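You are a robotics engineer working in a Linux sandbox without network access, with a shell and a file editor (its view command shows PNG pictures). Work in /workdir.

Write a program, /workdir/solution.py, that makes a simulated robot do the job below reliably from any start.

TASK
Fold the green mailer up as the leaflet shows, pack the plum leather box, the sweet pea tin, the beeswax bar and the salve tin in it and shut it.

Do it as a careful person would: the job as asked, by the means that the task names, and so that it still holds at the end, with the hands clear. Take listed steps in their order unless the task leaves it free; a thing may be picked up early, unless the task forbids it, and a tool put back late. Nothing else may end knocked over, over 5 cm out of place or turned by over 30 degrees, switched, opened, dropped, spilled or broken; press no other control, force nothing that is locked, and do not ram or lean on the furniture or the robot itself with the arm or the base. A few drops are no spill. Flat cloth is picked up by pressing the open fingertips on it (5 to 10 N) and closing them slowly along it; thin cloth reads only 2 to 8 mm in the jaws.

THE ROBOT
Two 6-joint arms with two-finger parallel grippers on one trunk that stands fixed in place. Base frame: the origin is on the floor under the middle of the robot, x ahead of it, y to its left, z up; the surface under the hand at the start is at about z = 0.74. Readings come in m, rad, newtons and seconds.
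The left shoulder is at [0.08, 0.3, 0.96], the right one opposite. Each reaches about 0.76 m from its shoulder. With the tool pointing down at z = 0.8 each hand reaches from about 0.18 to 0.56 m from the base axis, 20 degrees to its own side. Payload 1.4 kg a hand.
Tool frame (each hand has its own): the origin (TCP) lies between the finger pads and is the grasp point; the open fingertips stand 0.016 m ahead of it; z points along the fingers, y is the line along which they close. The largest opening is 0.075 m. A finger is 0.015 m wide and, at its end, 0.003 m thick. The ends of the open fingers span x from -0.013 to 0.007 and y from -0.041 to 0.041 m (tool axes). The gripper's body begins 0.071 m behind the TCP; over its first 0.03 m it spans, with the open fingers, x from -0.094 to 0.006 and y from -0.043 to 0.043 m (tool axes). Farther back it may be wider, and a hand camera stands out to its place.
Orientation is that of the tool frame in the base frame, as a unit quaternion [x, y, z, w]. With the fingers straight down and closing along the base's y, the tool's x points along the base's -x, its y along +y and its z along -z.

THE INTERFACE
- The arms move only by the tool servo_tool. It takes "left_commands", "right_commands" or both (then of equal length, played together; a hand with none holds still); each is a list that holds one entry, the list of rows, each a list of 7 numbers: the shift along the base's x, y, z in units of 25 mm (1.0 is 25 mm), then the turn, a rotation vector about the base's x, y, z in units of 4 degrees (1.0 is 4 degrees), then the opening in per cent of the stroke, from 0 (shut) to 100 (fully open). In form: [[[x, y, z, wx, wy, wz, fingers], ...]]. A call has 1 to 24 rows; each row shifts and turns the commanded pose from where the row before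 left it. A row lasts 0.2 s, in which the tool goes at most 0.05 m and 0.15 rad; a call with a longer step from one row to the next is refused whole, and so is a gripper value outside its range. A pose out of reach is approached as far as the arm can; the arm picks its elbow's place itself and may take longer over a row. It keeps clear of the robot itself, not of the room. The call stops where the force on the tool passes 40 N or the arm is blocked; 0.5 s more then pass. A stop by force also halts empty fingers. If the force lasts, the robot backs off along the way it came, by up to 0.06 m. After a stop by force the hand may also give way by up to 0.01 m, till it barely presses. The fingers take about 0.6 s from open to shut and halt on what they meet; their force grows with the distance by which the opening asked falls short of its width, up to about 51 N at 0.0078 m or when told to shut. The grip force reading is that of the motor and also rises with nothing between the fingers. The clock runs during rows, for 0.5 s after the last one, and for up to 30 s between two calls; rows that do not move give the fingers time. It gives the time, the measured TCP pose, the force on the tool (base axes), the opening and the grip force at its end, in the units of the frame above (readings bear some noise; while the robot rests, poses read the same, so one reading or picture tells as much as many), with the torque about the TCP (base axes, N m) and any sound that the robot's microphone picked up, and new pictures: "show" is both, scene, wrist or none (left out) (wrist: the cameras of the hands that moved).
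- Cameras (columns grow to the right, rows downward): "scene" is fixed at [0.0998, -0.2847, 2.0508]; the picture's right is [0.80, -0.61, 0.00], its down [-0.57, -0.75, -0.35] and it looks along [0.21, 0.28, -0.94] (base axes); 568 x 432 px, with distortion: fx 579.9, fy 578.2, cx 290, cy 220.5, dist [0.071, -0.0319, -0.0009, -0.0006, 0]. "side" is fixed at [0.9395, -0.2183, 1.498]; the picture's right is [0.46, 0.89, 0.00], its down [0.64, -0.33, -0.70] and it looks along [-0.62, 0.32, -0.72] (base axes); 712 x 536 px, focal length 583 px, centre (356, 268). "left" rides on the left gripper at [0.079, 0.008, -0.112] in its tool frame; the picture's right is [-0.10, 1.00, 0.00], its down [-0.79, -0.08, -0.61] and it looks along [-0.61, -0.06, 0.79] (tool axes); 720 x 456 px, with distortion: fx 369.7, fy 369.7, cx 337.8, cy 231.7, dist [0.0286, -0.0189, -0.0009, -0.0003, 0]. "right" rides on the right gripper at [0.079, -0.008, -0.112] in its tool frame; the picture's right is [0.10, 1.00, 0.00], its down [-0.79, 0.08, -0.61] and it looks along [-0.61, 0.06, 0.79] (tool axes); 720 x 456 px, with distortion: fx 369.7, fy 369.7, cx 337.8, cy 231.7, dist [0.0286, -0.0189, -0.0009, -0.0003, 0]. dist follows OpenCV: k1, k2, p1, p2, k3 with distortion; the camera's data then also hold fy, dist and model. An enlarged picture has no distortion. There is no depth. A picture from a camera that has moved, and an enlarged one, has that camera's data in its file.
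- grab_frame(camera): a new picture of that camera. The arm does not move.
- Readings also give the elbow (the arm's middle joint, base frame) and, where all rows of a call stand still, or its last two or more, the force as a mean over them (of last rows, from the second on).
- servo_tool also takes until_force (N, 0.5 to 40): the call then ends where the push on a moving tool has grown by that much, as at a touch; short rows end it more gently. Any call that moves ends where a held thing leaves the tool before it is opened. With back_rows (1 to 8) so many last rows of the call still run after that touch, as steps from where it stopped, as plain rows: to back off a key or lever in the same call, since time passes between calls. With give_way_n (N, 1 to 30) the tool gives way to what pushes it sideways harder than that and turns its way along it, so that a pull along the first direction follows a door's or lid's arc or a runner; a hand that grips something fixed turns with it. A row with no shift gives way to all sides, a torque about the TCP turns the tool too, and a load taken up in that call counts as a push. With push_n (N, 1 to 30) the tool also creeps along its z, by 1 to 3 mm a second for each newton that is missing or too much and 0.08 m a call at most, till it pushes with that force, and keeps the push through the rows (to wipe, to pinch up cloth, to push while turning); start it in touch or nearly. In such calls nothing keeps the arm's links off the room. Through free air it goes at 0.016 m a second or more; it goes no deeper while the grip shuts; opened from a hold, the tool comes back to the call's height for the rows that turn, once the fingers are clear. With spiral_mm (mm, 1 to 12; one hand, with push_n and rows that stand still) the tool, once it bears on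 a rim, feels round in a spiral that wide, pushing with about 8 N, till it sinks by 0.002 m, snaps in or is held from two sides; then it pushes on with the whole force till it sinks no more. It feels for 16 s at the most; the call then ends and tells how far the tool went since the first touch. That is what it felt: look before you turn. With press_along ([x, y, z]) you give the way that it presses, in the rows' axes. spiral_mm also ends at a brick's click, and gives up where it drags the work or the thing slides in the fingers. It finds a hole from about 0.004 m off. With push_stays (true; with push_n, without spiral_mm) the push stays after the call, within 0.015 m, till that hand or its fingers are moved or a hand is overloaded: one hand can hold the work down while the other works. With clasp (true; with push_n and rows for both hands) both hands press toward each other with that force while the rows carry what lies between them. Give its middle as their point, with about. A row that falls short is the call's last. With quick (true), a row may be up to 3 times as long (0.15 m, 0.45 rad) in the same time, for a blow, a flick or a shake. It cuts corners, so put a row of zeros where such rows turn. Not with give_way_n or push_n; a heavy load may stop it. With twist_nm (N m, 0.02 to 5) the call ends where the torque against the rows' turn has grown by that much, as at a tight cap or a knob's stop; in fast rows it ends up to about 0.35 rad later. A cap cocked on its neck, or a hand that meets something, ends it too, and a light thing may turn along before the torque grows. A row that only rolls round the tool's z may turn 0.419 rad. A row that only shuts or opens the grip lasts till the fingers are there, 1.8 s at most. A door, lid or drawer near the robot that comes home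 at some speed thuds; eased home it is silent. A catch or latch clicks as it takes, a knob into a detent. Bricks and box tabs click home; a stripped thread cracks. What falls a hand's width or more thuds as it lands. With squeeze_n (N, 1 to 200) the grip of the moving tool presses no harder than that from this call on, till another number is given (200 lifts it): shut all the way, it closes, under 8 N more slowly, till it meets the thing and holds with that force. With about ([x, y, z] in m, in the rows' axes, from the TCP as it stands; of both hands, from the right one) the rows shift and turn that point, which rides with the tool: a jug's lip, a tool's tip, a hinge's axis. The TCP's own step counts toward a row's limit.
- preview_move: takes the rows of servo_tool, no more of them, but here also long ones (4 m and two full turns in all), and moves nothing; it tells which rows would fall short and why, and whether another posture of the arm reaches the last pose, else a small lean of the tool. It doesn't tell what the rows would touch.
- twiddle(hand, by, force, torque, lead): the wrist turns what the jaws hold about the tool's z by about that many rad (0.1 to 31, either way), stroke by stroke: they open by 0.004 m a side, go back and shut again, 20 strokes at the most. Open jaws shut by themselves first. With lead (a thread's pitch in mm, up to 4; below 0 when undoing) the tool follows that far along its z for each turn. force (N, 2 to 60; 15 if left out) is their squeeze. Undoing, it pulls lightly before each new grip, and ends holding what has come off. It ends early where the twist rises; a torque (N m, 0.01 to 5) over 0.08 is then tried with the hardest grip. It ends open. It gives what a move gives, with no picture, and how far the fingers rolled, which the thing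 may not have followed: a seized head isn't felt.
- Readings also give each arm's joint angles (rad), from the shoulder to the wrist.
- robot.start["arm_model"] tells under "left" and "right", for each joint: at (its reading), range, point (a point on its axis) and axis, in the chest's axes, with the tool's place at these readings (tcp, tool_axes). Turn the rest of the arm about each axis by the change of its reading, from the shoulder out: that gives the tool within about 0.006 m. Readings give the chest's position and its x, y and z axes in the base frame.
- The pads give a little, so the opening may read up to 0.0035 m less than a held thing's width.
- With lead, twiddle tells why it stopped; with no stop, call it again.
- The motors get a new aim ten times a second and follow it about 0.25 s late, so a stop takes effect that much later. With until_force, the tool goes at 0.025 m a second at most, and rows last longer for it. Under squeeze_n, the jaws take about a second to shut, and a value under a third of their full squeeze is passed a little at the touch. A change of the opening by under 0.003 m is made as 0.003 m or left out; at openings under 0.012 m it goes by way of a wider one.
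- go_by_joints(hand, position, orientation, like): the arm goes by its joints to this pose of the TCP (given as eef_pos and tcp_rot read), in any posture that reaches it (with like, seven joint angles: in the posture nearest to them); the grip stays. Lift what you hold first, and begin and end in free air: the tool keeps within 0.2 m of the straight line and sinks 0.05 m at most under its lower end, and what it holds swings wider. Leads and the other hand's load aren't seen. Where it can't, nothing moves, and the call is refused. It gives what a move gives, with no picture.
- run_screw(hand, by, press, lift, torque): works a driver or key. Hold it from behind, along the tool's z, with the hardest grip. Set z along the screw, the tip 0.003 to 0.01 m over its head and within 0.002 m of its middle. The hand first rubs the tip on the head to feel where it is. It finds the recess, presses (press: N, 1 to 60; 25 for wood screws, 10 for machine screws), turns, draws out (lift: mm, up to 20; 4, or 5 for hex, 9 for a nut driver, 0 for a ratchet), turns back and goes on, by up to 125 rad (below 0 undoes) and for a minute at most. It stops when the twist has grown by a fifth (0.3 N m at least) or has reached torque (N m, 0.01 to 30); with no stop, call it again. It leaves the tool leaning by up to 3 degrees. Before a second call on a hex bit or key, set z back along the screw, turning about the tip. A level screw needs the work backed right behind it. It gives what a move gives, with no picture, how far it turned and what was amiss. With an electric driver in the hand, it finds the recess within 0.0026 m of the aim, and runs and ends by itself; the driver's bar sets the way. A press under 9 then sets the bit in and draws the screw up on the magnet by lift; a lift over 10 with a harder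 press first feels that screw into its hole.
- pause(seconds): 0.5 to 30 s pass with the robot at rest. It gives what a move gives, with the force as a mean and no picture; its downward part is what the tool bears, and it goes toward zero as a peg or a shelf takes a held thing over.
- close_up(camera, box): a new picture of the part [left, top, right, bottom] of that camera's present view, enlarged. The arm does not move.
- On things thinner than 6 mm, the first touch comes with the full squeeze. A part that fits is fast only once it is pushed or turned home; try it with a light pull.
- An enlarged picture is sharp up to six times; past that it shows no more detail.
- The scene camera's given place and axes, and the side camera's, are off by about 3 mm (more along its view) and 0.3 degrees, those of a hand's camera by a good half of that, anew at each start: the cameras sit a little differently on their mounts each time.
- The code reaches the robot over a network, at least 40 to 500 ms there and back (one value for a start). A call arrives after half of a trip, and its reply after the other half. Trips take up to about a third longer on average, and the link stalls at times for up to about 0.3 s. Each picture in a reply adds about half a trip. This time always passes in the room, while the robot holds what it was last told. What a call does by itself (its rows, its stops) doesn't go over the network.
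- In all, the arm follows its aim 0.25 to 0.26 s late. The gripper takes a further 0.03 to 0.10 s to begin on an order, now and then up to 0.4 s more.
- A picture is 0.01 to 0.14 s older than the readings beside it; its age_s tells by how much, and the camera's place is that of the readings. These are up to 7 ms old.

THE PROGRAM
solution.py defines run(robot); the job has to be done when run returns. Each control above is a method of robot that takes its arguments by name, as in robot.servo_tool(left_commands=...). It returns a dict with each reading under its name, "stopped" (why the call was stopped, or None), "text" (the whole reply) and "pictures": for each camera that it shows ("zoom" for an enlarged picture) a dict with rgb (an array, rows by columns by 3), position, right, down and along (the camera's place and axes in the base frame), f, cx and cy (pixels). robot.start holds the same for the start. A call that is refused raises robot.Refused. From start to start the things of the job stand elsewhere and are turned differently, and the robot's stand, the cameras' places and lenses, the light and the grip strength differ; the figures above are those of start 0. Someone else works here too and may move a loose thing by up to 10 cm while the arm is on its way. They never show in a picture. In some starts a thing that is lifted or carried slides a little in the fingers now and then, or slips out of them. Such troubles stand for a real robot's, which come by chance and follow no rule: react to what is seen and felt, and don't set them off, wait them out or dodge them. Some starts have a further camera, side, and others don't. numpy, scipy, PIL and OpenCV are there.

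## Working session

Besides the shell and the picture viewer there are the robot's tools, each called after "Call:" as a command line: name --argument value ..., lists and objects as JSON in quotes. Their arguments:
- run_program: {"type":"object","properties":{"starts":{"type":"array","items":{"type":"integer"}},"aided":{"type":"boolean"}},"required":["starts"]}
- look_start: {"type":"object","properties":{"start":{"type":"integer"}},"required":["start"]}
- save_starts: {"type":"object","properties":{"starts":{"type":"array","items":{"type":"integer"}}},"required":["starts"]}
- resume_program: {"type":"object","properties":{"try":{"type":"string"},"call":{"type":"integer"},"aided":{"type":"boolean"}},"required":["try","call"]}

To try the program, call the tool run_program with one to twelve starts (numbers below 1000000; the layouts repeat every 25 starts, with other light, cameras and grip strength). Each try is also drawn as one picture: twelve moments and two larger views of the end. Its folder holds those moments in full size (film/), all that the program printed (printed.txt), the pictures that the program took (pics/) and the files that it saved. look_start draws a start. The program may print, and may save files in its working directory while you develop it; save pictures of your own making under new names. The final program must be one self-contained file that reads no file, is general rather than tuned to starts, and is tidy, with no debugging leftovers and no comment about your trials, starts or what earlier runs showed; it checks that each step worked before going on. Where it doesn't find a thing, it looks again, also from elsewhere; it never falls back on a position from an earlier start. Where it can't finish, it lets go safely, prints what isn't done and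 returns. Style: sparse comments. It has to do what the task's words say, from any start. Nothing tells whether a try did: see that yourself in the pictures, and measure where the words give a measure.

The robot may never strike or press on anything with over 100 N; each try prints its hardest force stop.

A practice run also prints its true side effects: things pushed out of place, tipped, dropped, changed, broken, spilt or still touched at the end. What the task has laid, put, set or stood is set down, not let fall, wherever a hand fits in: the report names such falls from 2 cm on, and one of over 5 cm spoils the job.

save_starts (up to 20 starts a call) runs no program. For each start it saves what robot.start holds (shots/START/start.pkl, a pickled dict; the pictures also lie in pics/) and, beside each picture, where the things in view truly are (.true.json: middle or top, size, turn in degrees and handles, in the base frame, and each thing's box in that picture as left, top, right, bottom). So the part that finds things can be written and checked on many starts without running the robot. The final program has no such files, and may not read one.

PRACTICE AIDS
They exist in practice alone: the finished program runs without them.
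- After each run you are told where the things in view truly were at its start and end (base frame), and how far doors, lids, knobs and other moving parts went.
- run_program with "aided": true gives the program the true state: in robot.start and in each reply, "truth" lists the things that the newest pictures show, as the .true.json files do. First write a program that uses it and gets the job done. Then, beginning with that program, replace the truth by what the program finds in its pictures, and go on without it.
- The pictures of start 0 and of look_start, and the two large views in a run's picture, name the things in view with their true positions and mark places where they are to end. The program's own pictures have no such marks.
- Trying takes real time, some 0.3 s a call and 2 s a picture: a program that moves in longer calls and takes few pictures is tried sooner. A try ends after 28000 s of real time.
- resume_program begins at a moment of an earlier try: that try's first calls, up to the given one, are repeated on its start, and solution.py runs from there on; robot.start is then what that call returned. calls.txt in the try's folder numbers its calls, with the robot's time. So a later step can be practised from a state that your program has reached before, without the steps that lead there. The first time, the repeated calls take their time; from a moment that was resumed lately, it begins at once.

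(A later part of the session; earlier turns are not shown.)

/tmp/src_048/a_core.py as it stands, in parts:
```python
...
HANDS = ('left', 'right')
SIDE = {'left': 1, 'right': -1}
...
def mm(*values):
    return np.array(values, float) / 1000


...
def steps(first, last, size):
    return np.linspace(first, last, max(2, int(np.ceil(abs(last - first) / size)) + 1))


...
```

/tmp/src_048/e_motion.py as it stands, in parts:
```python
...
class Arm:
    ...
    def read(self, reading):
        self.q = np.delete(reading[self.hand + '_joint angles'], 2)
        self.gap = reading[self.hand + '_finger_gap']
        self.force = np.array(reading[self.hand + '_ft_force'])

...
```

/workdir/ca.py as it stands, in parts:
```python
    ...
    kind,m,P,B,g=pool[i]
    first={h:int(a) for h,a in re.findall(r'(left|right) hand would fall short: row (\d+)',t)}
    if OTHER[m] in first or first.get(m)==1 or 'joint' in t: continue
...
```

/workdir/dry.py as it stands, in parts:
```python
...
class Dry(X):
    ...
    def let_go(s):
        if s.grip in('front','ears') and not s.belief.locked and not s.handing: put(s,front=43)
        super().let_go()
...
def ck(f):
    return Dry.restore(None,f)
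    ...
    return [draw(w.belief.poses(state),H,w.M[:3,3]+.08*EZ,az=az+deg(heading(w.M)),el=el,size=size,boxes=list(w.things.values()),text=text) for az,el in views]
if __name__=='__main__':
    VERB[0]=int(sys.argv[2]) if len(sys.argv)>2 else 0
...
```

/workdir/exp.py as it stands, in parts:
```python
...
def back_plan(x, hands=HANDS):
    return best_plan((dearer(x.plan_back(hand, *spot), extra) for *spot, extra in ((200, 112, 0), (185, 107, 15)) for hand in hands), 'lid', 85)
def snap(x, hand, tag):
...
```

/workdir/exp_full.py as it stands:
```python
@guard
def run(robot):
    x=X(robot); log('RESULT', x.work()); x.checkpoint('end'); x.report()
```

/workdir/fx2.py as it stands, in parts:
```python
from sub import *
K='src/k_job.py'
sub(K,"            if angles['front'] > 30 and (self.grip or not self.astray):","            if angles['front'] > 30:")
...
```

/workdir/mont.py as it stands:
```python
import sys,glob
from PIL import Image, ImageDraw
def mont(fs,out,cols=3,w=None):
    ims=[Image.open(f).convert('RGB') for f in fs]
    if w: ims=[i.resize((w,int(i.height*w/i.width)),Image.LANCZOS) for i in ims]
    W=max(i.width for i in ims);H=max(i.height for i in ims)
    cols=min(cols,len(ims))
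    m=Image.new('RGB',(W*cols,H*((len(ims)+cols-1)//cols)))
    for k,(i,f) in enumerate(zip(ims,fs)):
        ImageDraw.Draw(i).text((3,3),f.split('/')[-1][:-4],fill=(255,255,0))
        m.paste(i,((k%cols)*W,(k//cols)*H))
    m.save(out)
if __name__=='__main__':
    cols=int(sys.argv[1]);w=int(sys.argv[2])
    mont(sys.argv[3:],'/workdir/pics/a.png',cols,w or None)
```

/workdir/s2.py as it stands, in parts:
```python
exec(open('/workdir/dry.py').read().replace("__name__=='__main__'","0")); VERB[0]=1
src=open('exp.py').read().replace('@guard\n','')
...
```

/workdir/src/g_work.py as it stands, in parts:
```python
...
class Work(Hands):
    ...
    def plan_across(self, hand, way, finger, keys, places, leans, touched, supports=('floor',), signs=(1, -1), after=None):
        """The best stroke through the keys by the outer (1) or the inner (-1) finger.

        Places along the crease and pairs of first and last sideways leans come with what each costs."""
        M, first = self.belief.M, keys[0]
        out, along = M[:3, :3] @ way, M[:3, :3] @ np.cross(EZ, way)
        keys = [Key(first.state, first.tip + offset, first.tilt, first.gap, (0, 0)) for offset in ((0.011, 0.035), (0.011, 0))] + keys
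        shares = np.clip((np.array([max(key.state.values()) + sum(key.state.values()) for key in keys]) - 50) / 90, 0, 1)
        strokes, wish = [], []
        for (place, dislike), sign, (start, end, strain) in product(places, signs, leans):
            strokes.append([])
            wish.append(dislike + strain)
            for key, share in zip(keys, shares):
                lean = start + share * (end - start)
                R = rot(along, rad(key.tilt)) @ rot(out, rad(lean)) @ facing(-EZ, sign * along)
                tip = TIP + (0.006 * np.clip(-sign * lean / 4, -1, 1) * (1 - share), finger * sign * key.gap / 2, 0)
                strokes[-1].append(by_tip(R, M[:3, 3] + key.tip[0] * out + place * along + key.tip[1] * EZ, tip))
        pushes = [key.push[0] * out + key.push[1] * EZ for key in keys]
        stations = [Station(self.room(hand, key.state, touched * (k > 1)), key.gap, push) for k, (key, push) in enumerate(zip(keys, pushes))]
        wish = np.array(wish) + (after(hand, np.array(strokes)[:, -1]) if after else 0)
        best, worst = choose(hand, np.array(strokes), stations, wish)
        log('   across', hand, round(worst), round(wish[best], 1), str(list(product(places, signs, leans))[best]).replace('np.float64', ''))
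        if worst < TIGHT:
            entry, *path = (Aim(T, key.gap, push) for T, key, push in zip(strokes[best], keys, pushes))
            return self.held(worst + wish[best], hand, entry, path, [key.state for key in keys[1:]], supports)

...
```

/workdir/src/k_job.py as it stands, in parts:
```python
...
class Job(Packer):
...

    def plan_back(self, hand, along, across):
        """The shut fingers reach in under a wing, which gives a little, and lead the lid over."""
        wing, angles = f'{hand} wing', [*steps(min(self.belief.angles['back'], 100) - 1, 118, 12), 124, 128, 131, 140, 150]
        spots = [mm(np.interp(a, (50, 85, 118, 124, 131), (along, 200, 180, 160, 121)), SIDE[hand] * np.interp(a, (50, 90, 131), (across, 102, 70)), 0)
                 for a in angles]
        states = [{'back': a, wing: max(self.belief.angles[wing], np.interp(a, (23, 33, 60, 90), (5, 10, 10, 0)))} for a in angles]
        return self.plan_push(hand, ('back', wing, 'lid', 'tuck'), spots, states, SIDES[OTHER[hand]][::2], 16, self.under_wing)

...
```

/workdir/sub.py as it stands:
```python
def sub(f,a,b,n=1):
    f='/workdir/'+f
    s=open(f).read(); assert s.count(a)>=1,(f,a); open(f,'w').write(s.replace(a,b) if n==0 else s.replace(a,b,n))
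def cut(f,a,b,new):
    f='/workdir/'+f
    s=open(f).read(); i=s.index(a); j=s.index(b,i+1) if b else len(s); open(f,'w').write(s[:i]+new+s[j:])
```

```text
truly, at the end (base frame, m): green mailer middle [0.399, -0.089, 0.742], turned -92.0 degrees; plum leather box middle [0.44, -0.481, 0.749], turned -40.0 degrees; green mailer inside top [0.403, -0.089, 0.743], turned -92.0 degrees; sweet pea tin middle [0.535, 0.183, 0.748], turned -166.0 degrees; beeswax bar middle [0.29, 0.164, 0.748], turned 141.0 degrees; salve tin middle [0.643, -0.333, 0.749], turned 92.0 degrees; green mailer right wall top middle [0.394, -0.269, 0.741], turned to 0.2 degrees (shut 90.0, open 0.0); green mailer right inner wall middle [0.394, -0.305, 0.741], turned to -0.2 degrees (shut 90.0, open 0.0); green mailer left lid wing middle [0.382, 0.034, 0.844], turned to 1.5 degrees (shut 90.0, open 0.0); green mailer right outer wall middle [0.395, -0.231, 0.741], turned to -0.0 degrees (shut 90.0, open 0.0); green mailer left back ear middle [0.449, 0.045, 0.767], turned to 0.6 degrees (shut 90.0, open 0.0); green mailer right back ear middle [0.443, -0.225, 0.768], turned to -1.4 degrees (shut 90.0, open 0.0); green mailer lid middle [0.38, -0.088, 0.843], turned to 4.4 degrees (shut 90.0, open 0.0); green mailer right front ear middle [0.296, -0.221, 0.742], turned to 1.3 degrees (shut 90.0, open 0.0); green mailer left outer wall middle [0.403, 0.054, 0.741], turned to -0.0 degrees (shut 90.0, open 0.0); green mailer back wall middle [0.445, -0.09, 0.769], turned to 127.8 degrees (shut 90.0, open 0.0)
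truly, parts that move: green mailer right outer wall turns from 90 (shut) to 0 (open) degrees: 0 at the start, 0 to 8.9 on the way, -0 at the end; green mailer right wall top turns from 90 (shut) to 0 (open) degrees: 0 at the start, -0.1 to 9 on the way, 0.2 at the end; green mailer left front ear turns from 90 (shut) to 0 (open) degrees: -0 at the start, -0 to -0 on the way, 0 at the end; green mailer right inner wall turns from 90 (shut) to 0 (open) degrees: 0 at the start, -0.3 to 8.5 on the way, -0.2 at the end; green mailer right front ear turns from 90 (shut) to 0 (open) degrees: -0 at the start, -0 to 3.4 on the way, 1.3 at the end; green mailer front wall turns from 90 (shut) to 0 (open) degrees: 0 at the start, 0 to 0.5 on the way, 0.5 at the end; green mailer right back ear turns from 90 (shut) to 0 (open) degrees: 0 at the start, -2 to 1.7 on the way, -1.4 at the end; green mailer left outer wall turns from 90 (shut) to 0 (open) degrees: 0 at the start, -3.2 to 9.5 on the way, -0 at the end

start 118: the program ran to its end; ended at 325 s after 251 calls; force stops 0; side effects: gift box lid is still touched; gift box left side is still touched; gift box left inner is still touched; picture: runs/049_start118/film.png
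truly, at the start (base frame, m): green mailer middle [0.419, 0.033, 0.741], turned -102.0 degrees; plum leather box middle [0.56, -0.261, 0.749], turned -110.0 degrees; green mailer inside top [0.423, 0.032, 0.743], turned -102.0 degrees; sweet pea tin middle [0.478, 0.374, 0.748], turned -166.0 degrees; beeswax bar middle [0.609, 0.247, 0.748], turned -179.0 degrees; salve tin middle [0.387, -0.279, 0.749], turned -42.0 degrees; green mailer left front ear middle [0.351, 0.186, 0.741], turned to -0.0 degrees (shut 90.0, open 0.0); green mailer right front ear middle [0.293, -0.078, 0.741], turned to -0.0 degrees (shut 90.0, open 0.0); green mailer right wall top middle [0.381, -0.143, 0.741], turned to 0.0 degrees (shut 90.0, open 0.0); green mailer right inner wall middle [0.373, -0.179, 0.741], turned to 0.0 degrees (shut 90.0, open 0.0); green mailer right outer wall middle [0.389, -0.106, 0.741], turned to 0.0 degrees (shut 90.0, open 0.0); green mailer left outer wall middle [0.45, 0.172, 0.741], turned to 0.0 degrees (shut 90.0, open 0.0); green mailer left wall top middle [0.458, 0.208, 0.741], turned to 0.0 degrees (shut 90.0, open 0.0); green mailer front wall middle [0.321, 0.054, 0.741], turned to 0.0 degrees (shut 90.0, open 0.0); green mailer left inner wall middle [0.466, 0.244, 0.741], turned to 0.0 degrees (shut 90.0, open 0.0); green mailer right back ear middle [0.487, -0.12, 0.741], turned to 0.0 degrees (shut 90.0, open 0.0)
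truly, at the end (base frame, m): green mailer middle [0.395, 0.032, 0.743], turned -92.0 degrees; plum leather box middle [0.56, -0.261, 0.749], turned -110.0 degrees; green mailer inside top [0.399, 0.031, 0.744], turned -92.0 degrees; sweet pea tin middle [0.478, 0.374, 0.748], turned -166.0 degrees; beeswax bar middle [0.609, 0.247, 0.748], turned -179.0 degrees; salve tin middle [0.387, -0.279, 0.749], turned -42.0 degrees; green mailer left wall top middle [0.401, 0.211, 0.741], turned to 0.1 degrees (shut 90.0, open 0.0); green mailer left inner wall middle [0.402, 0.248, 0.741], turned to -0.1 degrees (shut 90.0, open 0.0); green mailer right lid wing middle [0.376, -0.089, 0.85], turned to 1.4 degrees (shut 90.0, open 0.0); green mailer left outer wall middle [0.4, 0.174, 0.741], turned to 0.5 degrees (shut 90.0, open 0.0); green mailer right back ear middle [0.436, -0.105, 0.769], turned to 4.5 degrees (shut 90.0, open 0.0); green mailer left back ear middle [0.448, 0.165, 0.768], turned to -1.2 degrees (shut 90.0, open 0.0); green mailer lid middle [0.381, 0.033, 0.848], turned to 4.5 degrees (shut 90.0, open 0.0); green mailer left front ear middle [0.3, 0.17, 0.742], turned to 1.4 degrees (shut 90.0, open 0.0); green mailer right outer wall middle [0.39, -0.111, 0.742], turned to -2.2 degrees (shut 90.0, open 0.0); green mailer back wall middle [0.442, 0.03, 0.77], turned to 125.2 degrees (shut 90.0, open 0.0)
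truly, parts that move: green mailer left front ear turns from 90 (shut) to 0 (open) degrees: -0 at the start, -0 to 3.9 on the way, 1.4 at the end; green mailer right front ear turns from 90 (shut) to 0 (open) degrees: -0 at the start, -0 to -0 on the way, 0 at the end; green mailer right wall top turns from 90 (shut) to 0 (open) degrees: 0 at the start, -0.1 to 7.3 on the way, -0.1 at the end; green mailer right inner wall turns from 90 (shut) to 0 (open) degrees: 0 at the start, 0 to 6.8 on the way, 0.1 at the end; green mailer right outer wall turns from 90 (shut) to 0 (open) degrees: 0 at the start, -2.8 to 10 on the way, -2.2 at the end; green mailer left outer wall turns from 90 (shut) to 0 (open) degrees: 0 at the start, 0 to 9.4 on the way, 0.5 at the end; green mailer left wall top turns from 90 (shut) to 0 (open) degrees: 0 at the start, -0.1 to 7.2 on the way, 0.1 at the end; green mailer front wall turns from 90 (shut) to 0 (open) degrees: 0 at the start, 0 to 0.9 on the way, 0.8 at the end

start 125: the program ran to its end; ended at 315 s after 254 calls; force stops 0; side effects: gift box lid is still touched; gift box right side is still touched; gift box right inner is still touched; picture: runs/049_start125/film.png
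truly, at the start (base frame, m): green mailer middle [0.307, 0.091, 0.741], turned -65.0 degrees; plum leather box middle [0.274, -0.234, 0.749], turned 180.0 degrees; green mailer inside top [0.311, 0.093, 0.743], turned -65.0 degrees; sweet pea tin middle [0.347, 0.413, 0.748], turned -140.0 degrees; beeswax bar middle [0.235, 0.408, 0.748], turned -164.0 degrees; salve tin middle [0.429, -0.227, 0.749], turned 118.0 degrees; green mailer right front ear middle [0.273, -0.073, 0.741], turned to -0.0 degrees (shut 90.0, open 0.0); green mailer right outer wall middle [0.366, -0.038, 0.741], turned to 0.0 degrees (shut 90.0, open 0.0); green mailer front wall middle [0.216, 0.05, 0.741], turned to 0.0 degrees (shut 90.0, open 0.0); green mailer right wall top middle [0.382, -0.072, 0.741], turned to 0.0 degrees (shut 90.0, open 0.0); green mailer right inner wall middle [0.397, -0.106, 0.741], turned to 0.0 degrees (shut 90.0, open 0.0); green mailer right back ear middle [0.453, 0.01, 0.741], turned to 0.0 degrees (shut 90.0, open 0.0); green mailer left back ear middle [0.341, 0.255, 0.741], turned to 0.0 degrees (shut 90.0, open 0.0); green mailer left outer wall middle [0.248, 0.221, 0.741], turned to 0.0 degrees (shut 90.0, open 0.0); green mailer left wall top middle [0.232, 0.255, 0.741], turned to 0.0 degrees (shut 90.0, open 0.0); green mailer back wall middle [0.399, 0.133, 0.741], turned to -0.0 degrees (shut 90.0, open 0.0)
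truly, at the end (base frame, m): green mailer middle [0.384, 0.091, 0.744], turned -88.0 degrees; plum leather box middle [0.274, -0.234, 0.749], turned 180.0 degrees; green mailer inside top [0.388, 0.091, 0.746], turned -88.0 degrees; sweet pea tin middle [0.347, 0.413, 0.748], turned -140.0 degrees; beeswax bar middle [0.235, 0.408, 0.748], turned -164.0 degrees; salve tin middle [0.429, -0.227, 0.749], turned 118.0 degrees; green mailer right wall top middle [0.392, -0.088, 0.741], turned to 5.2 degrees (shut 90.0, open 0.0); green mailer right inner wall middle [0.393, -0.125, 0.742], turned to -0.3 degrees (shut 90.0, open 0.0); green mailer left lid wing middle [0.365, 0.216, 0.848], turned to 1.4 degrees (shut 90.0, open 0.0); green mailer right outer wall middle [0.39, -0.051, 0.744], turned to -6.4 degrees (shut 90.0, open 0.0); green mailer lid middle [0.371, 0.093, 0.851], turned to 8.0 degrees (shut 90.0, open 0.0); green mailer left back ear middle [0.428, 0.229, 0.769], turned to -1.5 degrees (shut 90.0, open 0.0); green mailer right back ear middle [0.433, -0.04, 0.772], turned to 12.2 degrees (shut 90.0, open 0.0); green mailer right front ear middle [0.291, -0.048, 0.749], turned to 1.3 degrees (shut 90.0, open 0.0); green mailer back wall middle [0.432, 0.094, 0.773], turned to 122.7 degrees (shut 90.0, open 0.0); green mailer left outer wall middle [0.378, 0.234, 0.742], turned to 1.5 degrees (shut 90.0, open 0.0)
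truly, parts that move: green mailer right front ear turns from 90 (shut) to 0 (open) degrees: -0 at the start, -0 to 6.7 on the way, 1.3 at the end; green mailer right outer wall turns from 90 (shut) to 0 (open) degrees: 0 at the start, -6.8 to 9.6 on the way, -6.4 at the end; green mailer front wall turns from 90 (shut) to 0 (open) degrees: 0 at the start, 0 to 1.1 on the way, 1.1 at the end; green mailer right wall top turns from 90 (shut) to 0 (open) degrees: 0 at the start, -0.1 to 8 on the way, 5.2 at the end; green mailer right inner wall turns from 90 (shut) to 0 (open) degrees: 0 at the start, -0.3 to 7.5 on the way, -0.3 at the end; green mailer right back ear turns from 90 (shut) to 0 (open) degrees: 0 at the start, 0 to 45.4 on the way, 12.2 at the end; green mailer left back ear turns from 90 (shut) to 0 (open) degrees: 0 at the start, -1.6 to 0 on the way, -1.5 at the end; green mailer left outer wall turns from 90 (shut) to 0 (open) degrees: 0 at the start, 0 to 8.7 on the way, 1.5 at the end

start 126: the program ran to its end; ended at 337 s after 278 calls; force stops 0; side effects: gift box lid is still touched; gift box right side is still touched; gift box right inner is still touched; picture: runs/049_start126/film.png
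truly, at the start (base frame, m): green mailer middle [0.306, 0.019, 0.741], turned -115.0 degrees; plum leather box middle [0.306, -0.288, 0.749], turned 147.0 degrees; green mailer inside top [0.309, 0.017, 0.743], turned -115.0 degrees; sweet pea tin middle [0.523, 0.296, 0.748], turned 126.0 degrees; beeswax bar middle [0.272, 0.287, 0.748], turned 133.0 degrees; salve tin middle [0.419, -0.253, 0.749], turned -115.0 degrees; green mailer left outer wall middle [0.365, 0.148, 0.741], turned to 0.0 degrees (shut 90.0, open 0.0); green mailer left wall top middle [0.38, 0.182, 0.741], turned to 0.0 degrees (shut 90.0, open 0.0); green mailer left inner wall middle [0.395, 0.216, 0.741], turned to 0.0 degrees (shut 90.0, open 0.0); green mailer left front ear middle [0.271, 0.183, 0.741], turned to -0.0 degrees (shut 90.0, open 0.0); green mailer right back ear middle [0.34, -0.145, 0.741], turned to 0.0 degrees (shut 90.0, open 0.0); green mailer left back ear middle [0.452, 0.1, 0.741], turned to 0.0 degrees (shut 90.0, open 0.0); green mailer right outer wall middle [0.246, -0.111, 0.741], turned to 0.0 degrees (shut 90.0, open 0.0); green mailer right wall top middle [0.231, -0.145, 0.741], turned to 0.0 degrees (shut 90.0, open 0.0); green mailer right inner wall middle [0.216, -0.178, 0.741], turned to 0.0 degrees (shut 90.0, open 0.0); green mailer right lid wing middle [0.437, -0.176, 0.741], turned to 0.0 degrees (shut 90.0, open 0.0)
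truly, at the end (base frame, m): green mailer middle [0.383, 0.011, 0.743], turned -92.0 degrees; plum leather box middle [0.306, -0.288, 0.749], turned 147.0 degrees; green mailer inside top [0.387, 0.011, 0.744], turned -92.0 degrees; sweet pea tin middle [0.523, 0.296, 0.748], turned 126.0 degrees; beeswax bar middle [0.272, 0.287, 0.748], turned 133.0 degrees; salve tin middle [0.406, -0.313, 0.749], turned -129.0 degrees; green mailer right wall top middle [0.378, -0.169, 0.741], turned to -0.0 degrees (shut 90.0, open 0.0); green mailer right inner wall middle [0.377, -0.206, 0.741], turned to 0.0 degrees (shut 90.0, open 0.0); green mailer left lid wing middle [0.373, 0.132, 0.851], turned to 1.4 degrees (shut 90.0, open 0.0); green mailer right outer wall middle [0.379, -0.132, 0.741], turned to 0.6 degrees (shut 90.0, open 0.0); green mailer left back ear middle [0.433, 0.144, 0.77], turned to 5.1 degrees (shut 90.0, open 0.0); green mailer right back ear middle [0.428, -0.126, 0.769], turned to -1.4 degrees (shut 90.0, open 0.0); green mailer lid middle [0.371, 0.01, 0.85], turned to 4.6 degrees (shut 90.0, open 0.0); green mailer right front ear middle [0.28, -0.121, 0.742], turned to 1.3 degrees (shut 90.0, open 0.0); green mailer back wall middle [0.43, 0.009, 0.771], turned to 124.1 degrees (shut 90.0, open 0.0); green mailer left outer wall middle [0.387, 0.153, 0.743], turned to -2.4 degrees (shut 90.0, open 0.0)
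truly, parts that move: green mailer left outer wall turns from 90 (shut) to 0 (open) degrees: 0 at the start, -3.2 to 8.7 on the way, -2.4 at the end; green mailer left wall top turns from 90 (shut) to 0 (open) degrees: 0 at the start, -0.2 to 7.3 on the way, -0.1 at the end; green mailer left inner wall turns from 90 (shut) to 0 (open) degrees: 0 at the start, 0 to 6.7 on the way, 0 at the end; green mailer left front ear turns from 90 (shut) to 0 (open) degrees: -0 at the start, -0 to 0.4 on the way, 0.4 at the end; green mailer right back ear turns from 90 (shut) to 0 (open) degrees: 0 at the start, -1.5 to 2 on the way, -1.4 at the end; green mailer left back ear turns from 90 (shut) to 0 (open) degrees: 0 at the start, 0 to 47 on the way, 5.1 at the end; green mailer right outer wall turns from 90 (shut) to 0 (open) degrees: 0 at the start, 0 to 9.6 on the way, 0.6 at the end; green mailer right wall top turns from 90 (shut) to 0 (open) degrees: 0 at the start, -0.1 to 9 on the way, -0 at the end

start 149: the program ran to its end; ended at 302 s after 261 calls; force stops 0; side effects: gift box lid is still touched; gift box right side is still touched; gift box right inner is still touched; picture: runs/049_start149/film.png
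truly, at the start (base frame, m): green mailer middle [0.36, 0.037, 0.741], turned -112.0 degrees; plum leather box middle [0.354, -0.353, 0.749], turned -155.0 degrees; green mailer inside top [0.363, 0.035, 0.743], turned -112.0 degrees; sweet pea tin middle [0.386, 0.342, 0.748], turned 12.0 degrees; beeswax bar middle [0.537, 0.3, 0.748], turned 77.0 degrees; salve tin middle [0.424, -0.266, 0.749], turned -22.0 degrees; green mailer right wall top middle [0.293, -0.131, 0.741], turned to 0.0 degrees (shut 90.0, open 0.0); green mailer right outer wall middle [0.307, -0.096, 0.741], turned to 0.0 degrees (shut 90.0, open 0.0); green mailer right inner wall middle [0.279, -0.165, 0.741], turned to 0.0 degrees (shut 90.0, open 0.0); green mailer left front ear middle [0.318, 0.199, 0.741], turned to -0.0 degrees (shut 90.0, open 0.0); green mailer right front ear middle [0.217, -0.052, 0.741], turned to -0.0 degrees (shut 90.0, open 0.0); green mailer front wall middle [0.267, 0.074, 0.741], turned to 0.0 degrees (shut 90.0, open 0.0); green mailer left outer wall middle [0.413, 0.169, 0.741], turned to 0.0 degrees (shut 90.0, open 0.0); green mailer left wall top middle [0.426, 0.204, 0.741], turned to 0.0 degrees (shut 90.0, open 0.0); green mailer right back ear middle [0.402, -0.126, 0.741], turned to 0.0 degrees (shut 90.0, open 0.0); green mailer left inner wall middle [0.44, 0.238, 0.741], turned to 0.0 degrees (shut 90.0, open 0.0)
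truly, at the end (base frame, m): green mailer middle [0.377, 0.03, 0.742], turned -95.0 degrees; plum leather box middle [0.354, -0.353, 0.749], turned -155.0 degrees; green mailer inside top [0.381, 0.03, 0.744], turned -95.0 degrees; sweet pea tin middle [0.386, 0.342, 0.748], turned 12.0 degrees; beeswax bar middle [0.537, 0.3, 0.748], turned 77.0 degrees; salve tin middle [0.424, -0.266, 0.749], turned -22.0 degrees; green mailer right wall top middle [0.362, -0.149, 0.741], turned to 0.2 degrees (shut 90.0, open 0.0); green mailer right inner wall middle [0.359, -0.186, 0.741], turned to -0.2 degrees (shut 90.0, open 0.0); green mailer left lid wing middle [0.37, 0.153, 0.848], turned to 1.4 degrees (shut 90.0, open 0.0); green mailer right outer wall middle [0.365, -0.112, 0.741], turned to 0.4 degrees (shut 90.0, open 0.0); green mailer left back ear middle [0.433, 0.161, 0.769], turned to 3.4 degrees (shut 90.0, open 0.0); green mailer right back ear middle [0.414, -0.108, 0.768], turned to -1.4 degrees (shut 90.0, open 0.0); green mailer lid middle [0.361, 0.031, 0.846], turned to 4.7 degrees (shut 90.0, open 0.0); green mailer right front ear middle [0.267, -0.096, 0.743], turned to 1.3 degrees (shut 90.0, open 0.0); green mailer left outer wall middle [0.388, 0.172, 0.742], turned to -1.7 degrees (shut 90.0, open 0.0); green mailer back wall middle [0.423, 0.026, 0.77], turned to 126.2 degrees (shut 90.0, open 0.0)
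truly, parts that move: green mailer right wall top turns from 90 (shut) to 0 (open) degrees: 0 at the start, -0.1 to 8.8 on the way, 0.2 at the end; green mailer right outer wall turns from 90 (shut) to 0 (open) degrees: 0 at the start, 0 to 7.7 on the way, 0.4 at the end; green mailer right inner wall turns from 90 (shut) to 0 (open) degrees: 0 at the start, -0.3 to 8.3 on the way, -0.2 at the end; green mailer left front ear turns from 90 (shut) to 0 (open) degrees: -0 at the start, -0 to 0.5 on the way, 0.5 at the end; green mailer right front ear turns from 90 (shut) to 0 (open) degrees: -0 at the start, -0 to 3.4 on the way, 1.3 at the end; green mailer front wall turns from 90 (shut) to 0 (open) degrees: 0 at the start, 0 to 1.2 on the way, 1 at the end; green mailer left outer wall turns from 90 (shut) to 0 (open) degrees: 0 at the start, -3.3 to 8.8 on the way, -1.7 at the end; green mailer left wall top turns from 90 (shut) to 0 (open) degrees: 0 at the start, -0.1 to 7 on the way, -0 at the end
```

```bash
cd /workdir; cat runs/049_*/log.txt | grep ^PRY | python3 -c "
import sys,numpy as np,collections
R=[l.split() for l in sys.stdin]
D=[(float(r[2]),float(r[3]),float(r[4]),float(r[5]),int(r[6]),int(r[7])) for r in R]
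D=np.array(D); print(len(D),'fresh',D[:,5].sum())
ok=D[:,4]>20
for k,n in enumerate(('force','tilt','speed','lean')):
    print(n,{v:f'{ok[D[:,k]==v].sum()}/{(D[:,k]==v).sum()}' for v in np.unique(D[:,k])})
for f in (2.5,3.5,4.5):
    print(f,{(t,l):f'{ok[m].sum()}/{m.sum()}' for t in (5,9) for l in (0,12) for m in [(D[:,0]==f)&(D[:,1]==t)&(D[:,3]==l)]})
print(sorted(D[:,4].astype(int)))
" | sed 's/np.float64//g; s/np.int64//g'; for s in 104 109 121 133 106 126; do echo == $s; grep -E "^(BACK|REP|STEP[0-9]|OUT|FULL)" runs/049_start$s/log.txt | sed "s/np.float64//g; s/'//g" | tr '\n' ';' | sed -E 's/ (left|right) / /g; s/lid: [-0-9.None]+, //g'; echo; done
```

```text
117 fresh 117.0
force {(2.5): '20/42', (3.5): '26/38', (4.5): '29/37'}
tilt {(5.0): '42/59', (9.0): '33/58'}
speed {(9.0): '42/62', (18.0): '33/55'}
lean {(0.0): '54/61', (12.0): '21/56'}
2.5 {(5, 0): '8/12', (5, 12): '4/10', (9, 0): '7/10', (9, 12): '1/10'}
3.5 {(5, 0): '6/6', (5, 12): '5/10', (9, 0): '13/13', (9, 12): '2/9'}
4.5 {(5, 0): '13/13', (5, 12): '6/8', (9, 0): '7/7', (9, 12): '3/9'}
[(0), (0), (0), (0), (0), (0), (0), (0), (0), (0), (0), (0), (0), (0), (0), (0), (0), (0), (0), (0), (0), (0), (0), (0), (0), (0), (0), (0), (0), (0), (1), (1), (1), (1), (1), (2), (2), (2), (2), (2), (2), (2), (34), (34), (34), (34), (34), (34), (34), (34), (34), (34), (34), (34), (34), (35), (35), (35), (35), (35), (35), (35), (35), (35), (35), (35), (35), (35), (35), (35), (35), (35), (36), (36), (36), (36), (36), (36), (36), (36), (36), (36), (36), (36), (36), (36), (36), (36), (36), (37), (37), (37), (37), (37), (37), (37), (37), (37), (37), (37), (37), (37), (37), (37), (38), (38), (38), (38), (38), (38), (38), (38), (39), (39), (39), (39), (39)]
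== 104
BACK 133.6815789075463 [23, 35, 47, 59, 71] [(0.0), (15.0), (3.0), (3.0), (12.0)];REP14 55 {back: 48.7, Lwing: 7.4};OUT 58 {back: 48.7, Lwing: 1.4};STEP0 61 {back: 25.5, Lwing: 1.8};STEP1 64 {back: 31.8, Lwing: 3.1};STEP2 67 {back: 39.8, Lwing: 6.1};STEP3 70 {back: 49.4, Lwing: 8.0};OUT 73 {back: 49.4, Lwing: 1.4};REP14 77 {back: 49.4, Lwing: 6.4};OUT 80 {back: 49.4, Lwing: 1.4};FULL1 239 {back: 49.0, Lwing: 6.0};FULL4 242 {back: 16.8, Lwing: 0.5};FULL6 245 {back: 16.8, Lwing: 0.5};FULL8 248 {back: 16.8, Lwing: 0.5};
== 109
BACK 66.06705596011973 [24, 36, 47, 59, 71] [(12.0), (9.0), (4.0), (11.0), (17.0)];REP14 53 {back: 49.5, Lwing: 8.4};OUT 56 {back: 49.5, Lwing: 1.4};STEP0 59 {back: 25.9, Lwing: 1.4};STEP1 62 {back: 31.4, Lwing: 2.8};STEP2 65 {back: 39.5, Lwing: 5.2};STEP3 68 {back: 48.9, Lwing: 8.7};OUT 71 {back: 48.9, Lwing: 1.4};REP14 75 {back: 48.9, Lwing: 8.3};OUT 78 {back: 48.9, Lwing: 1.4};FULL1 242 {back: 48.5, Lwing: 8.4};FULL4 245 {back: 17.3, Lwing: 0.6};FULL6 248 {back: 17.4, Lwing: 0.6};FULL8 251 {back: 17.4, Lwing: 0.6};
== 121
BACK 60.801722493818815 [26, 37, 49, 60, 72] [(6.0), (19.0), (13.0), (4.0), (25.0)];REP14 55 {back: 53.4, Lwing: 5.8};OUT 58 {back: 53.4, Lwing: 1.4};STEP0 61 {back: 27.5, Lwing: 1.4};STEP1 64 {back: 32.0, Lwing: 2.6};STEP2 67 {back: 40.4, Lwing: 5.0};STEP3 70 {back: 52.5, Lwing: 6.0};OUT 73 {back: 52.5, Lwing: 1.4};REP14 77 {back: 52.9, Lwing: 6.0};OUT 80 {back: 52.9, Lwing: 1.4};FULL1 238 {back: 51.9, Lwing: 6.1};FULL4 241 {back: 20.9, Lwing: 0.9};FULL6 244 {back: 20.9, Lwing: 0.9};FULL8 247 {back: 20.9, Lwing: 0.9};
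== 133
BACK 64.5588713125386 [24, 35, 47, 59, 71] [(12.0), (2.0), (12.0), (16.0), (12.0)];REP14 63 {back: 47.7, Lwing: 6.3};OUT 66 {back: 47.7, Lwing: 1.4};STEP0 69 {back: 25.8, Lwing: 1.5};STEP1 72 {back: 31.2, Lwing: 3.1};STEP2 75 {back: 38.2, Lwing: 5.1};STEP3 78 {back: 48.1, Lwing: 6.2};OUT 81 {back: 48.1, Lwing: 1.4};REP14 85 {back: 49.1, Lwing: 6.3};OUT 88 {back: 49.1, Lwing: 1.4};FULL1 252 {back: 49.0, Lwing: 6.0};FULL4 255 {back: 19.5, Lwing: 0.9};FULL6 258 {back: 19.5, Lwing: 0.9};FULL8 261 {back: 19.5, Lwing: 0.9};
== 106
BACK 87.764256913786 [24, 36, 48, 59, 71] [(6.0), (14.0), (16.0), (10.0), (13.0)];REP14 56 {back: 49.6, Lwing: 7.8};OUT 59 {back: 49.6, Lwing: 1.4};STEP0 62 {back: 26.2, Lwing: 1.4};STEP1 65 {back: 29.9, Lwing: 2.6};STEP2 68 {back: 37.7, Lwing: 4.9};STEP3 71 {back: 48.1, Lwing: 7.6};OUT 74 {back: 48.1, Lwing: 1.4};REP14 78 {back: 47.2, Lwing: 7.1};OUT 81 {back: 47.2, Lwing: 1.4};FULL1 249 {back: 51.0, Lwing: 6.0};FULL4 252 {back: 51.0, Lwing: 6.8};FULL6 255 {back: 102.3, Lwing: 1.4};FULL8 258 {back: 118.3, Lwing: 1.4};
== 126
BACK 114.92695900916468 [25, 36, 48, 60, 71] [(6.0), (12.0), (14.0), (3.0), (10.0)];REP14 65 {back: 47.3, Lwing: 7.1};OUT 68 {back: 47.3, Lwing: 1.4};STEP0 71 {back: 26.4, Lwing: 1.4};STEP1 74 {back: 29.2, Lwing: 2.6};STEP2 77 {back: 38.5, Lwing: 5.0};STEP3 80 {back: 48.0, Lwing: 8.1};OUT 83 {back: 48.0, Lwing: 1.4};REP14 87 {back: 47.4, Lwing: 7.6};OUT 90 {back: 47.4, Lwing: 1.4};FULL1 269 {back: 46.2, Lwing: 6.3};FULL4 272 {back: 46.2, Lwing: 7.9};FULL6 275 {back: 104.5, Lwing: 1.5};FULL8 278 {back: 124.1, Lwing: 1.4};
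```

```bash
cd /workdir; for s in 109 126; do awk '/^BACK/{on=1} /^PRY/{on=0} on' runs/049_start$s/log.txt | sed -E 's/ ?[LR](be|fe|inner|outer|top):[-0-9?()]+//g' | sed -n 11,24p | cut -c1-170; tail -16 runs/049_start$s/log.txt | sed -E 's/ ?[LR](be|fe|inner|outer|top):[-0-9?()]+//g' | cut -c1-170 | head -11; done; ls runs/049_start109/pics | tail -12
```

```text
   MID 59 105s dM [3.1, -2.5] -0.1  Lwing:1 back:26(24) front:1?
STEP0 left 59 {'back': 25.9, 'lid': 0.4, 'Lwing': 1.4}
60 107s l [183, 113, 66] e[-2, 1, 1] F[-4, -1, 0] g0  
   MID 62 107s dM [3.1, -2.5] -0.1 tilt4 Lwing:3(-0) back:31(24) front:1?
STEP1 left 62 {'back': 31.4, 'lid': 0.4, 'Lwing': 2.8}
63 109s l [167, 112, 90] e[-1, 0, 1] F[7, 2, -3] g0  
   MID 65 109s dM [3.1, -2.5] -0.1 tilt5 Lwing:5(-0) back:40(24) front:1? lid:1
      force left [-1.5  0.5  0.4] ff [-0.8  0.   0.7]
STEP2 left 65 {'back': 39.5, 'lid': 0.8, 'Lwing': 5.2}
66 110s l [144, 108, 110] e[-3, -1, 1] F[9, 2, -2] g0  
   MID 68 110s dM [3.1, -2.5] -0.1 tilt7 Lwing:9(-0) back:49(24) front:1? lid:2(-0)
      force left [ 0.  -0.   0.8] ff [-1.2 -0.   0.7]
STEP3 left 68 {'back': 48.9, 'lid': 2.1, 'Lwing': 8.7}
69 114s l [188, 172, 37] e[-2, 2, -3] F[8, 2, -4] g0  
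   MID 242 300s dM [3.0, -2.8] -0.2 tilt8 Lwing:8(1) back:48(26) front:1? lid:2(0)
      force left [ 0.6 -0.9  0.4] ff [-1.2 -0.   0.7]
FULL1 left 242 {'back': 48.5, 'lid': 2.0, 'Lwing': 8.4}
243 303s l [83, 102, 130] e[-7, -2, -3] F[7, 2, -2] g0  
   MID 245 303s dM [2.1, -0.8] 0.8  back:17(26) front:1? lid:2?(0)
      force left [ 1.3 -0.1 -0. ] ff [-1.5 -0.   0.2]
FULL4 left 245 {'back': 17.3, 'lid': 2.0, 'Lwing': 0.6}
246 306s l [30, 90, 115] e[-6, 1, -4] F[8, 1, -2] g0  
   MID 248 306s dM [2.1, -0.8] 0.8  back:17(26) front:1? lid:2?(0)
      force left [ 0.4 -0.3 -0.4] ff [-1.7  0.  -0.5]
FULL6 left 248 {'back': 17.4, 'lid': 2.0, 'Lwing': 0.6}
   MID 71 124s dM [1.0, -1.6] -0.1  Lwing:1 back:26 front:1?
STEP0 left 71 {'back': 26.4, 'lid': 0.4, 'Lwing': 1.4}
72 126s l [170, 105, 50] e[-4, -2, -4] F[-8, -1, 2] g0  
   MID 74 126s dM [1.0, -1.6] -0.1 tilt4 Lwing:3(-0) back:29(25) front:1?
STEP1 left 74 {'back': 29.2, 'lid': 0.4, 'Lwing': 2.6}
75 128s l [154, 107, 74] e[-4, 0, -4] F[-4, -1, 1] g0  
   MID 77 128s dM [1.0, -1.6] -0.1 tilt5 Lwing:5(-0) back:38(25) front:1?
      force left [-1.  -0.   0.8] ff [-0.8  0.   0.8]
STEP2 left 77 {'back': 38.5, 'lid': 0.4, 'Lwing': 5.0}
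78 129s l [138, 105, 100] e[-3, 0, -1] F[-2, -1, -3] g0  
   MID 80 129s dM [1.0, -1.6] -0.1 tilt6 Lwing:8(-0) back:48(25) front:1? lid:1
      force left [-2.1  0.4  0.8] ff [-1.3 -0.   0.8]
STEP3 left 80 {'back': 48.0, 'lid': 1.0, 'Lwing': 8.1}
81 133s l [188, 171, 41] e[-1, 1, -1] F[-2, 0, -3] g0  
   MID 269 330s dM [1.8, -2.9] -0.3 tilt8 Lwing:6(1) back:46(26) front:1?
      force left [-3.7  1.7  1. ] ff [-1.3 -0.   0.8]
FULL1 left 269 {'back': 46.2, 'lid': 0.3, 'Lwing': 6.3}
270 332s l [90, 105, 125] e[-1, 2, -7] F[1, 0, -4] g0  
   MID 272 332s dM [-2.3, -2.0] 0.7 tilt8 Lwing:8(1) back:46?(26) front:1? lid:1
      force left [-2.3  0.3  1.8] ff [-1.5  0.   0.2]
FULL4 left 272 {'back': 46.2, 'lid': 1.3, 'Lwing': 7.9}
273 335s l [34, 96, 114] e[-2, 7, -4] F[9, 2, 0] g0  
   MID 275 335s dM [-2.4, -0.0] 0.7 tilt2 Lwing:2 back:104(26) front:1? lid:4(0)
      force left [-1.9 -1.6  0. ] ff [-1.7  0.  -0.5]
FULL6 left 275 {'back': 104.5, 'lid': 3.8, 'Lwing': 1.5}
276_left.json
276_left.png
277_zoom.json
277_zoom.png
280_left.json
280_left.png
281_zoom.json
281_zoom.png
283_left.json
283_left.png
284_zoom.json
284_zoom.png
```

```bash
cd /workdir; ls runs/049_start109/pics | tail -18 | grep png | tr '\n' ' '; P=runs/049_start109/pics; Q=runs/049_start126/pics; ls $Q | grep png | tail -8 | tr '\n' ' '; python3 mont.py 4 480 $(ls $P/*.png | tail -8 | head -4) $(ls $Q/*.png | tail -8 | head -4)
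```

```text
270_left.png 273_left.png 274_zoom.png 276_left.png 277_zoom.png 280_left.png 281_zoom.png 283_left.png 284_zoom.png 301_left.png 302_zoom.png 304_left.png 305_zoom.png 307_left.png 308_zoom.png 310_left.png 311_zoom.png 
```

View /workdir/pics/a.png

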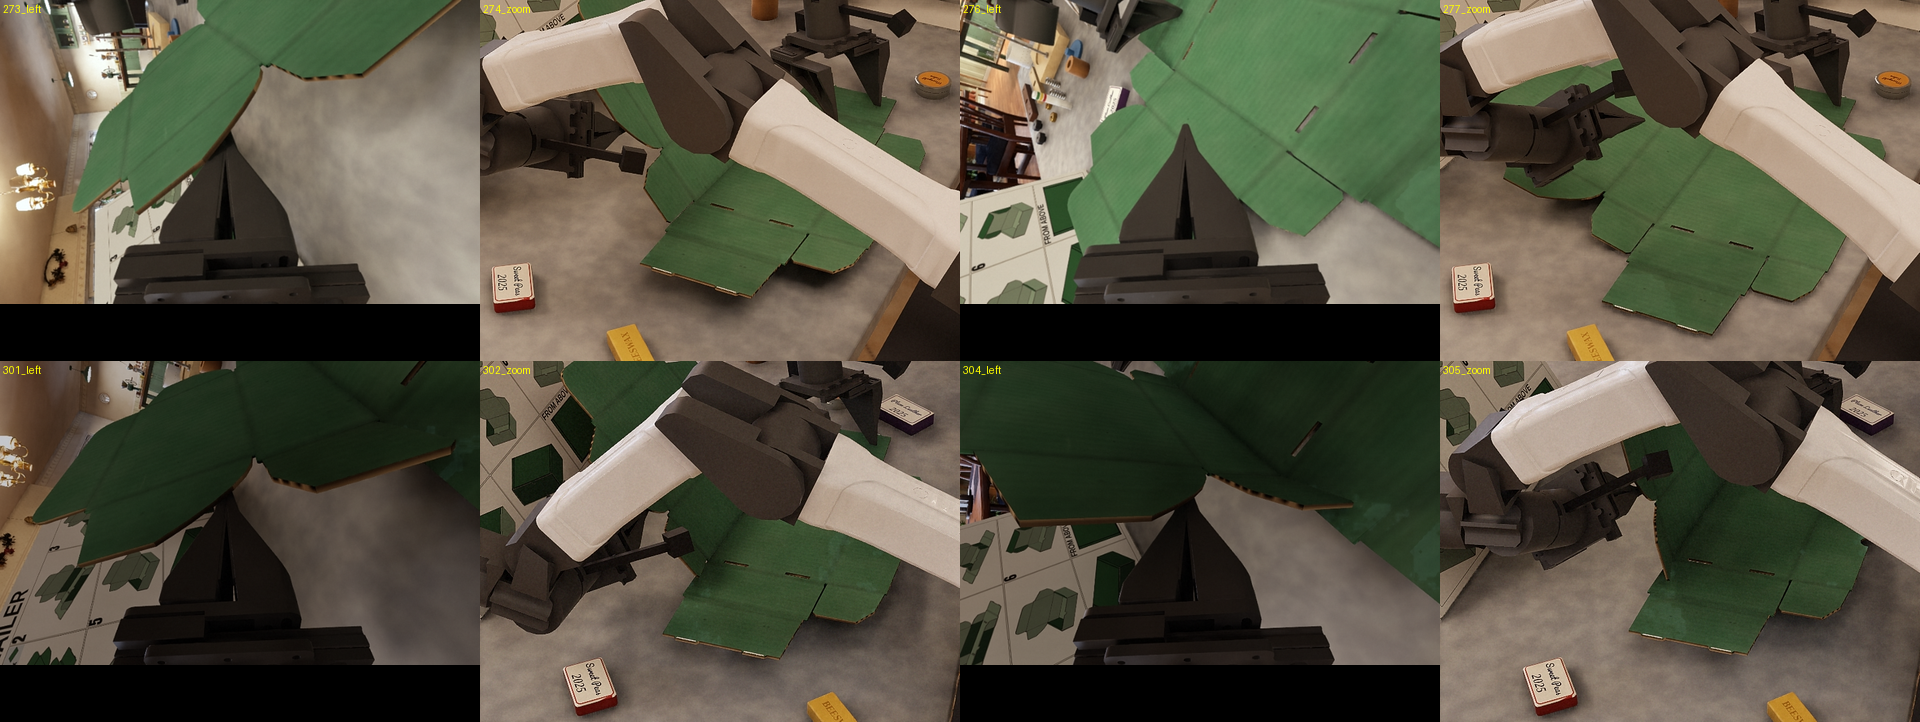

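```bash
cd /workdir; cp exp.py exp_049.py; cp exp_full.py exp.py
cat > fx3.py <<'EOF'
from sub import *
K='src/k_job.py'
cut(K,"    def plan_back(","        states = [{'back': a, wing:",'''    def plan_back(self, hand, first, high):
        """The shut fingers reach in under a wing and lead the lid over; they move up the wing, as this side of the blank lifts."""
        wing, angles = f'{hand} wing', [*steps(min(self.belief.angles['back'], 100) - 1, 118, 12), 124, 128, 131, 140, 150]
        spots = [mm(np.interp(a, (25, 55, 88, 118, 124, 131), (first, high, high - 3, 180, 160, 121)),
                    SIDE[hand] * np.interp(a, (25, 55, 90, 131), (112, 104, 97, 70)), 0) for a in angles]
''')
sub(K,"((200, 112, 0), (185, 107, 15))","((208, 226, 0), (200, 218, 20))")
EOF
python3 fx3.py; cat > s3.py <<'EOF'
exec(open('/workdir/dry.py').read().replace("__name__=='__main__'","0"))
import sys
for f in sys.argv[1:]:
    w=ck(f); w.let_go(); out=[]
    for spot in ((208,226),(200,218),(200,200)):
        c=[w.plan_back(h,*spot) for h in HANDS]
        out.append('/'.join('-' if p is None else str(round(p.cost)) for p in c))
    print(f,(w.belief['place']*(1000,1000,57.3)).round(),round(w.belief.angles['back']),out,flush=True)
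EOF
L=$(for d in runs/048_*; do n=$(grep -E "^STEP [0-9]+ fold the back wall 1" $d/log.txt | awk '{printf "%02d",$2}'); echo $(basename $d)/ck_$n.pkl; done); echo $L > back_cks.txt; (python3 s3.py $(echo $L | cut -d' ' -f1-6) > o1 &  python3 s3.py $(echo $L | cut -d' ' -f7-12) > o2; wait); cat o1 o2
```

```text
048_start104/ck_03.pkl [386.  -8.   3.] 25 ['126/-', '131/145', '131/152']
048_start106/ck_03.pkl [389.  71.   1.] 25 ['86/60', '86/59', '86/99']
048_start109/ck_03.pkl [388. -10.   2.] 25 ['66/98', '67/110', '66/110']
048_start110/ck_03.pkl [396. -91.  -1.] 25 ['57/127', '60/-', '60/108']
048_start118/ck_03.pkl [391.  32.  -2.] 25 ['108/61', '117/61', '117/61']
048_start121/ck_03.pkl [386. -11.   3.] 27 ['61/64', '61/61', '61/61']
048_start125/ck_03.pkl [385.  91.   2.] 26 ['87/137', '91/140', '91/138']
048_start126/ck_04.pkl [386.  10.  -3.] 26 ['152/137', '-/132', '-/132']
048_start133/ck_04.pkl [388. -29.   1.] 25 ['66/66', '66/66', '65/66']
048_start145/ck_03.pkl [388. -13.   3.] 25 ['67/96', '64/97', '64/97']
048_start148/ck_04.pkl [384.  52.  -0.] 25 ['69/144', '75/147', '68/-']
048_start149/ck_03.pkl [375.  30.  -5.] 25 ['69/108', '74/84', '151/101']
```

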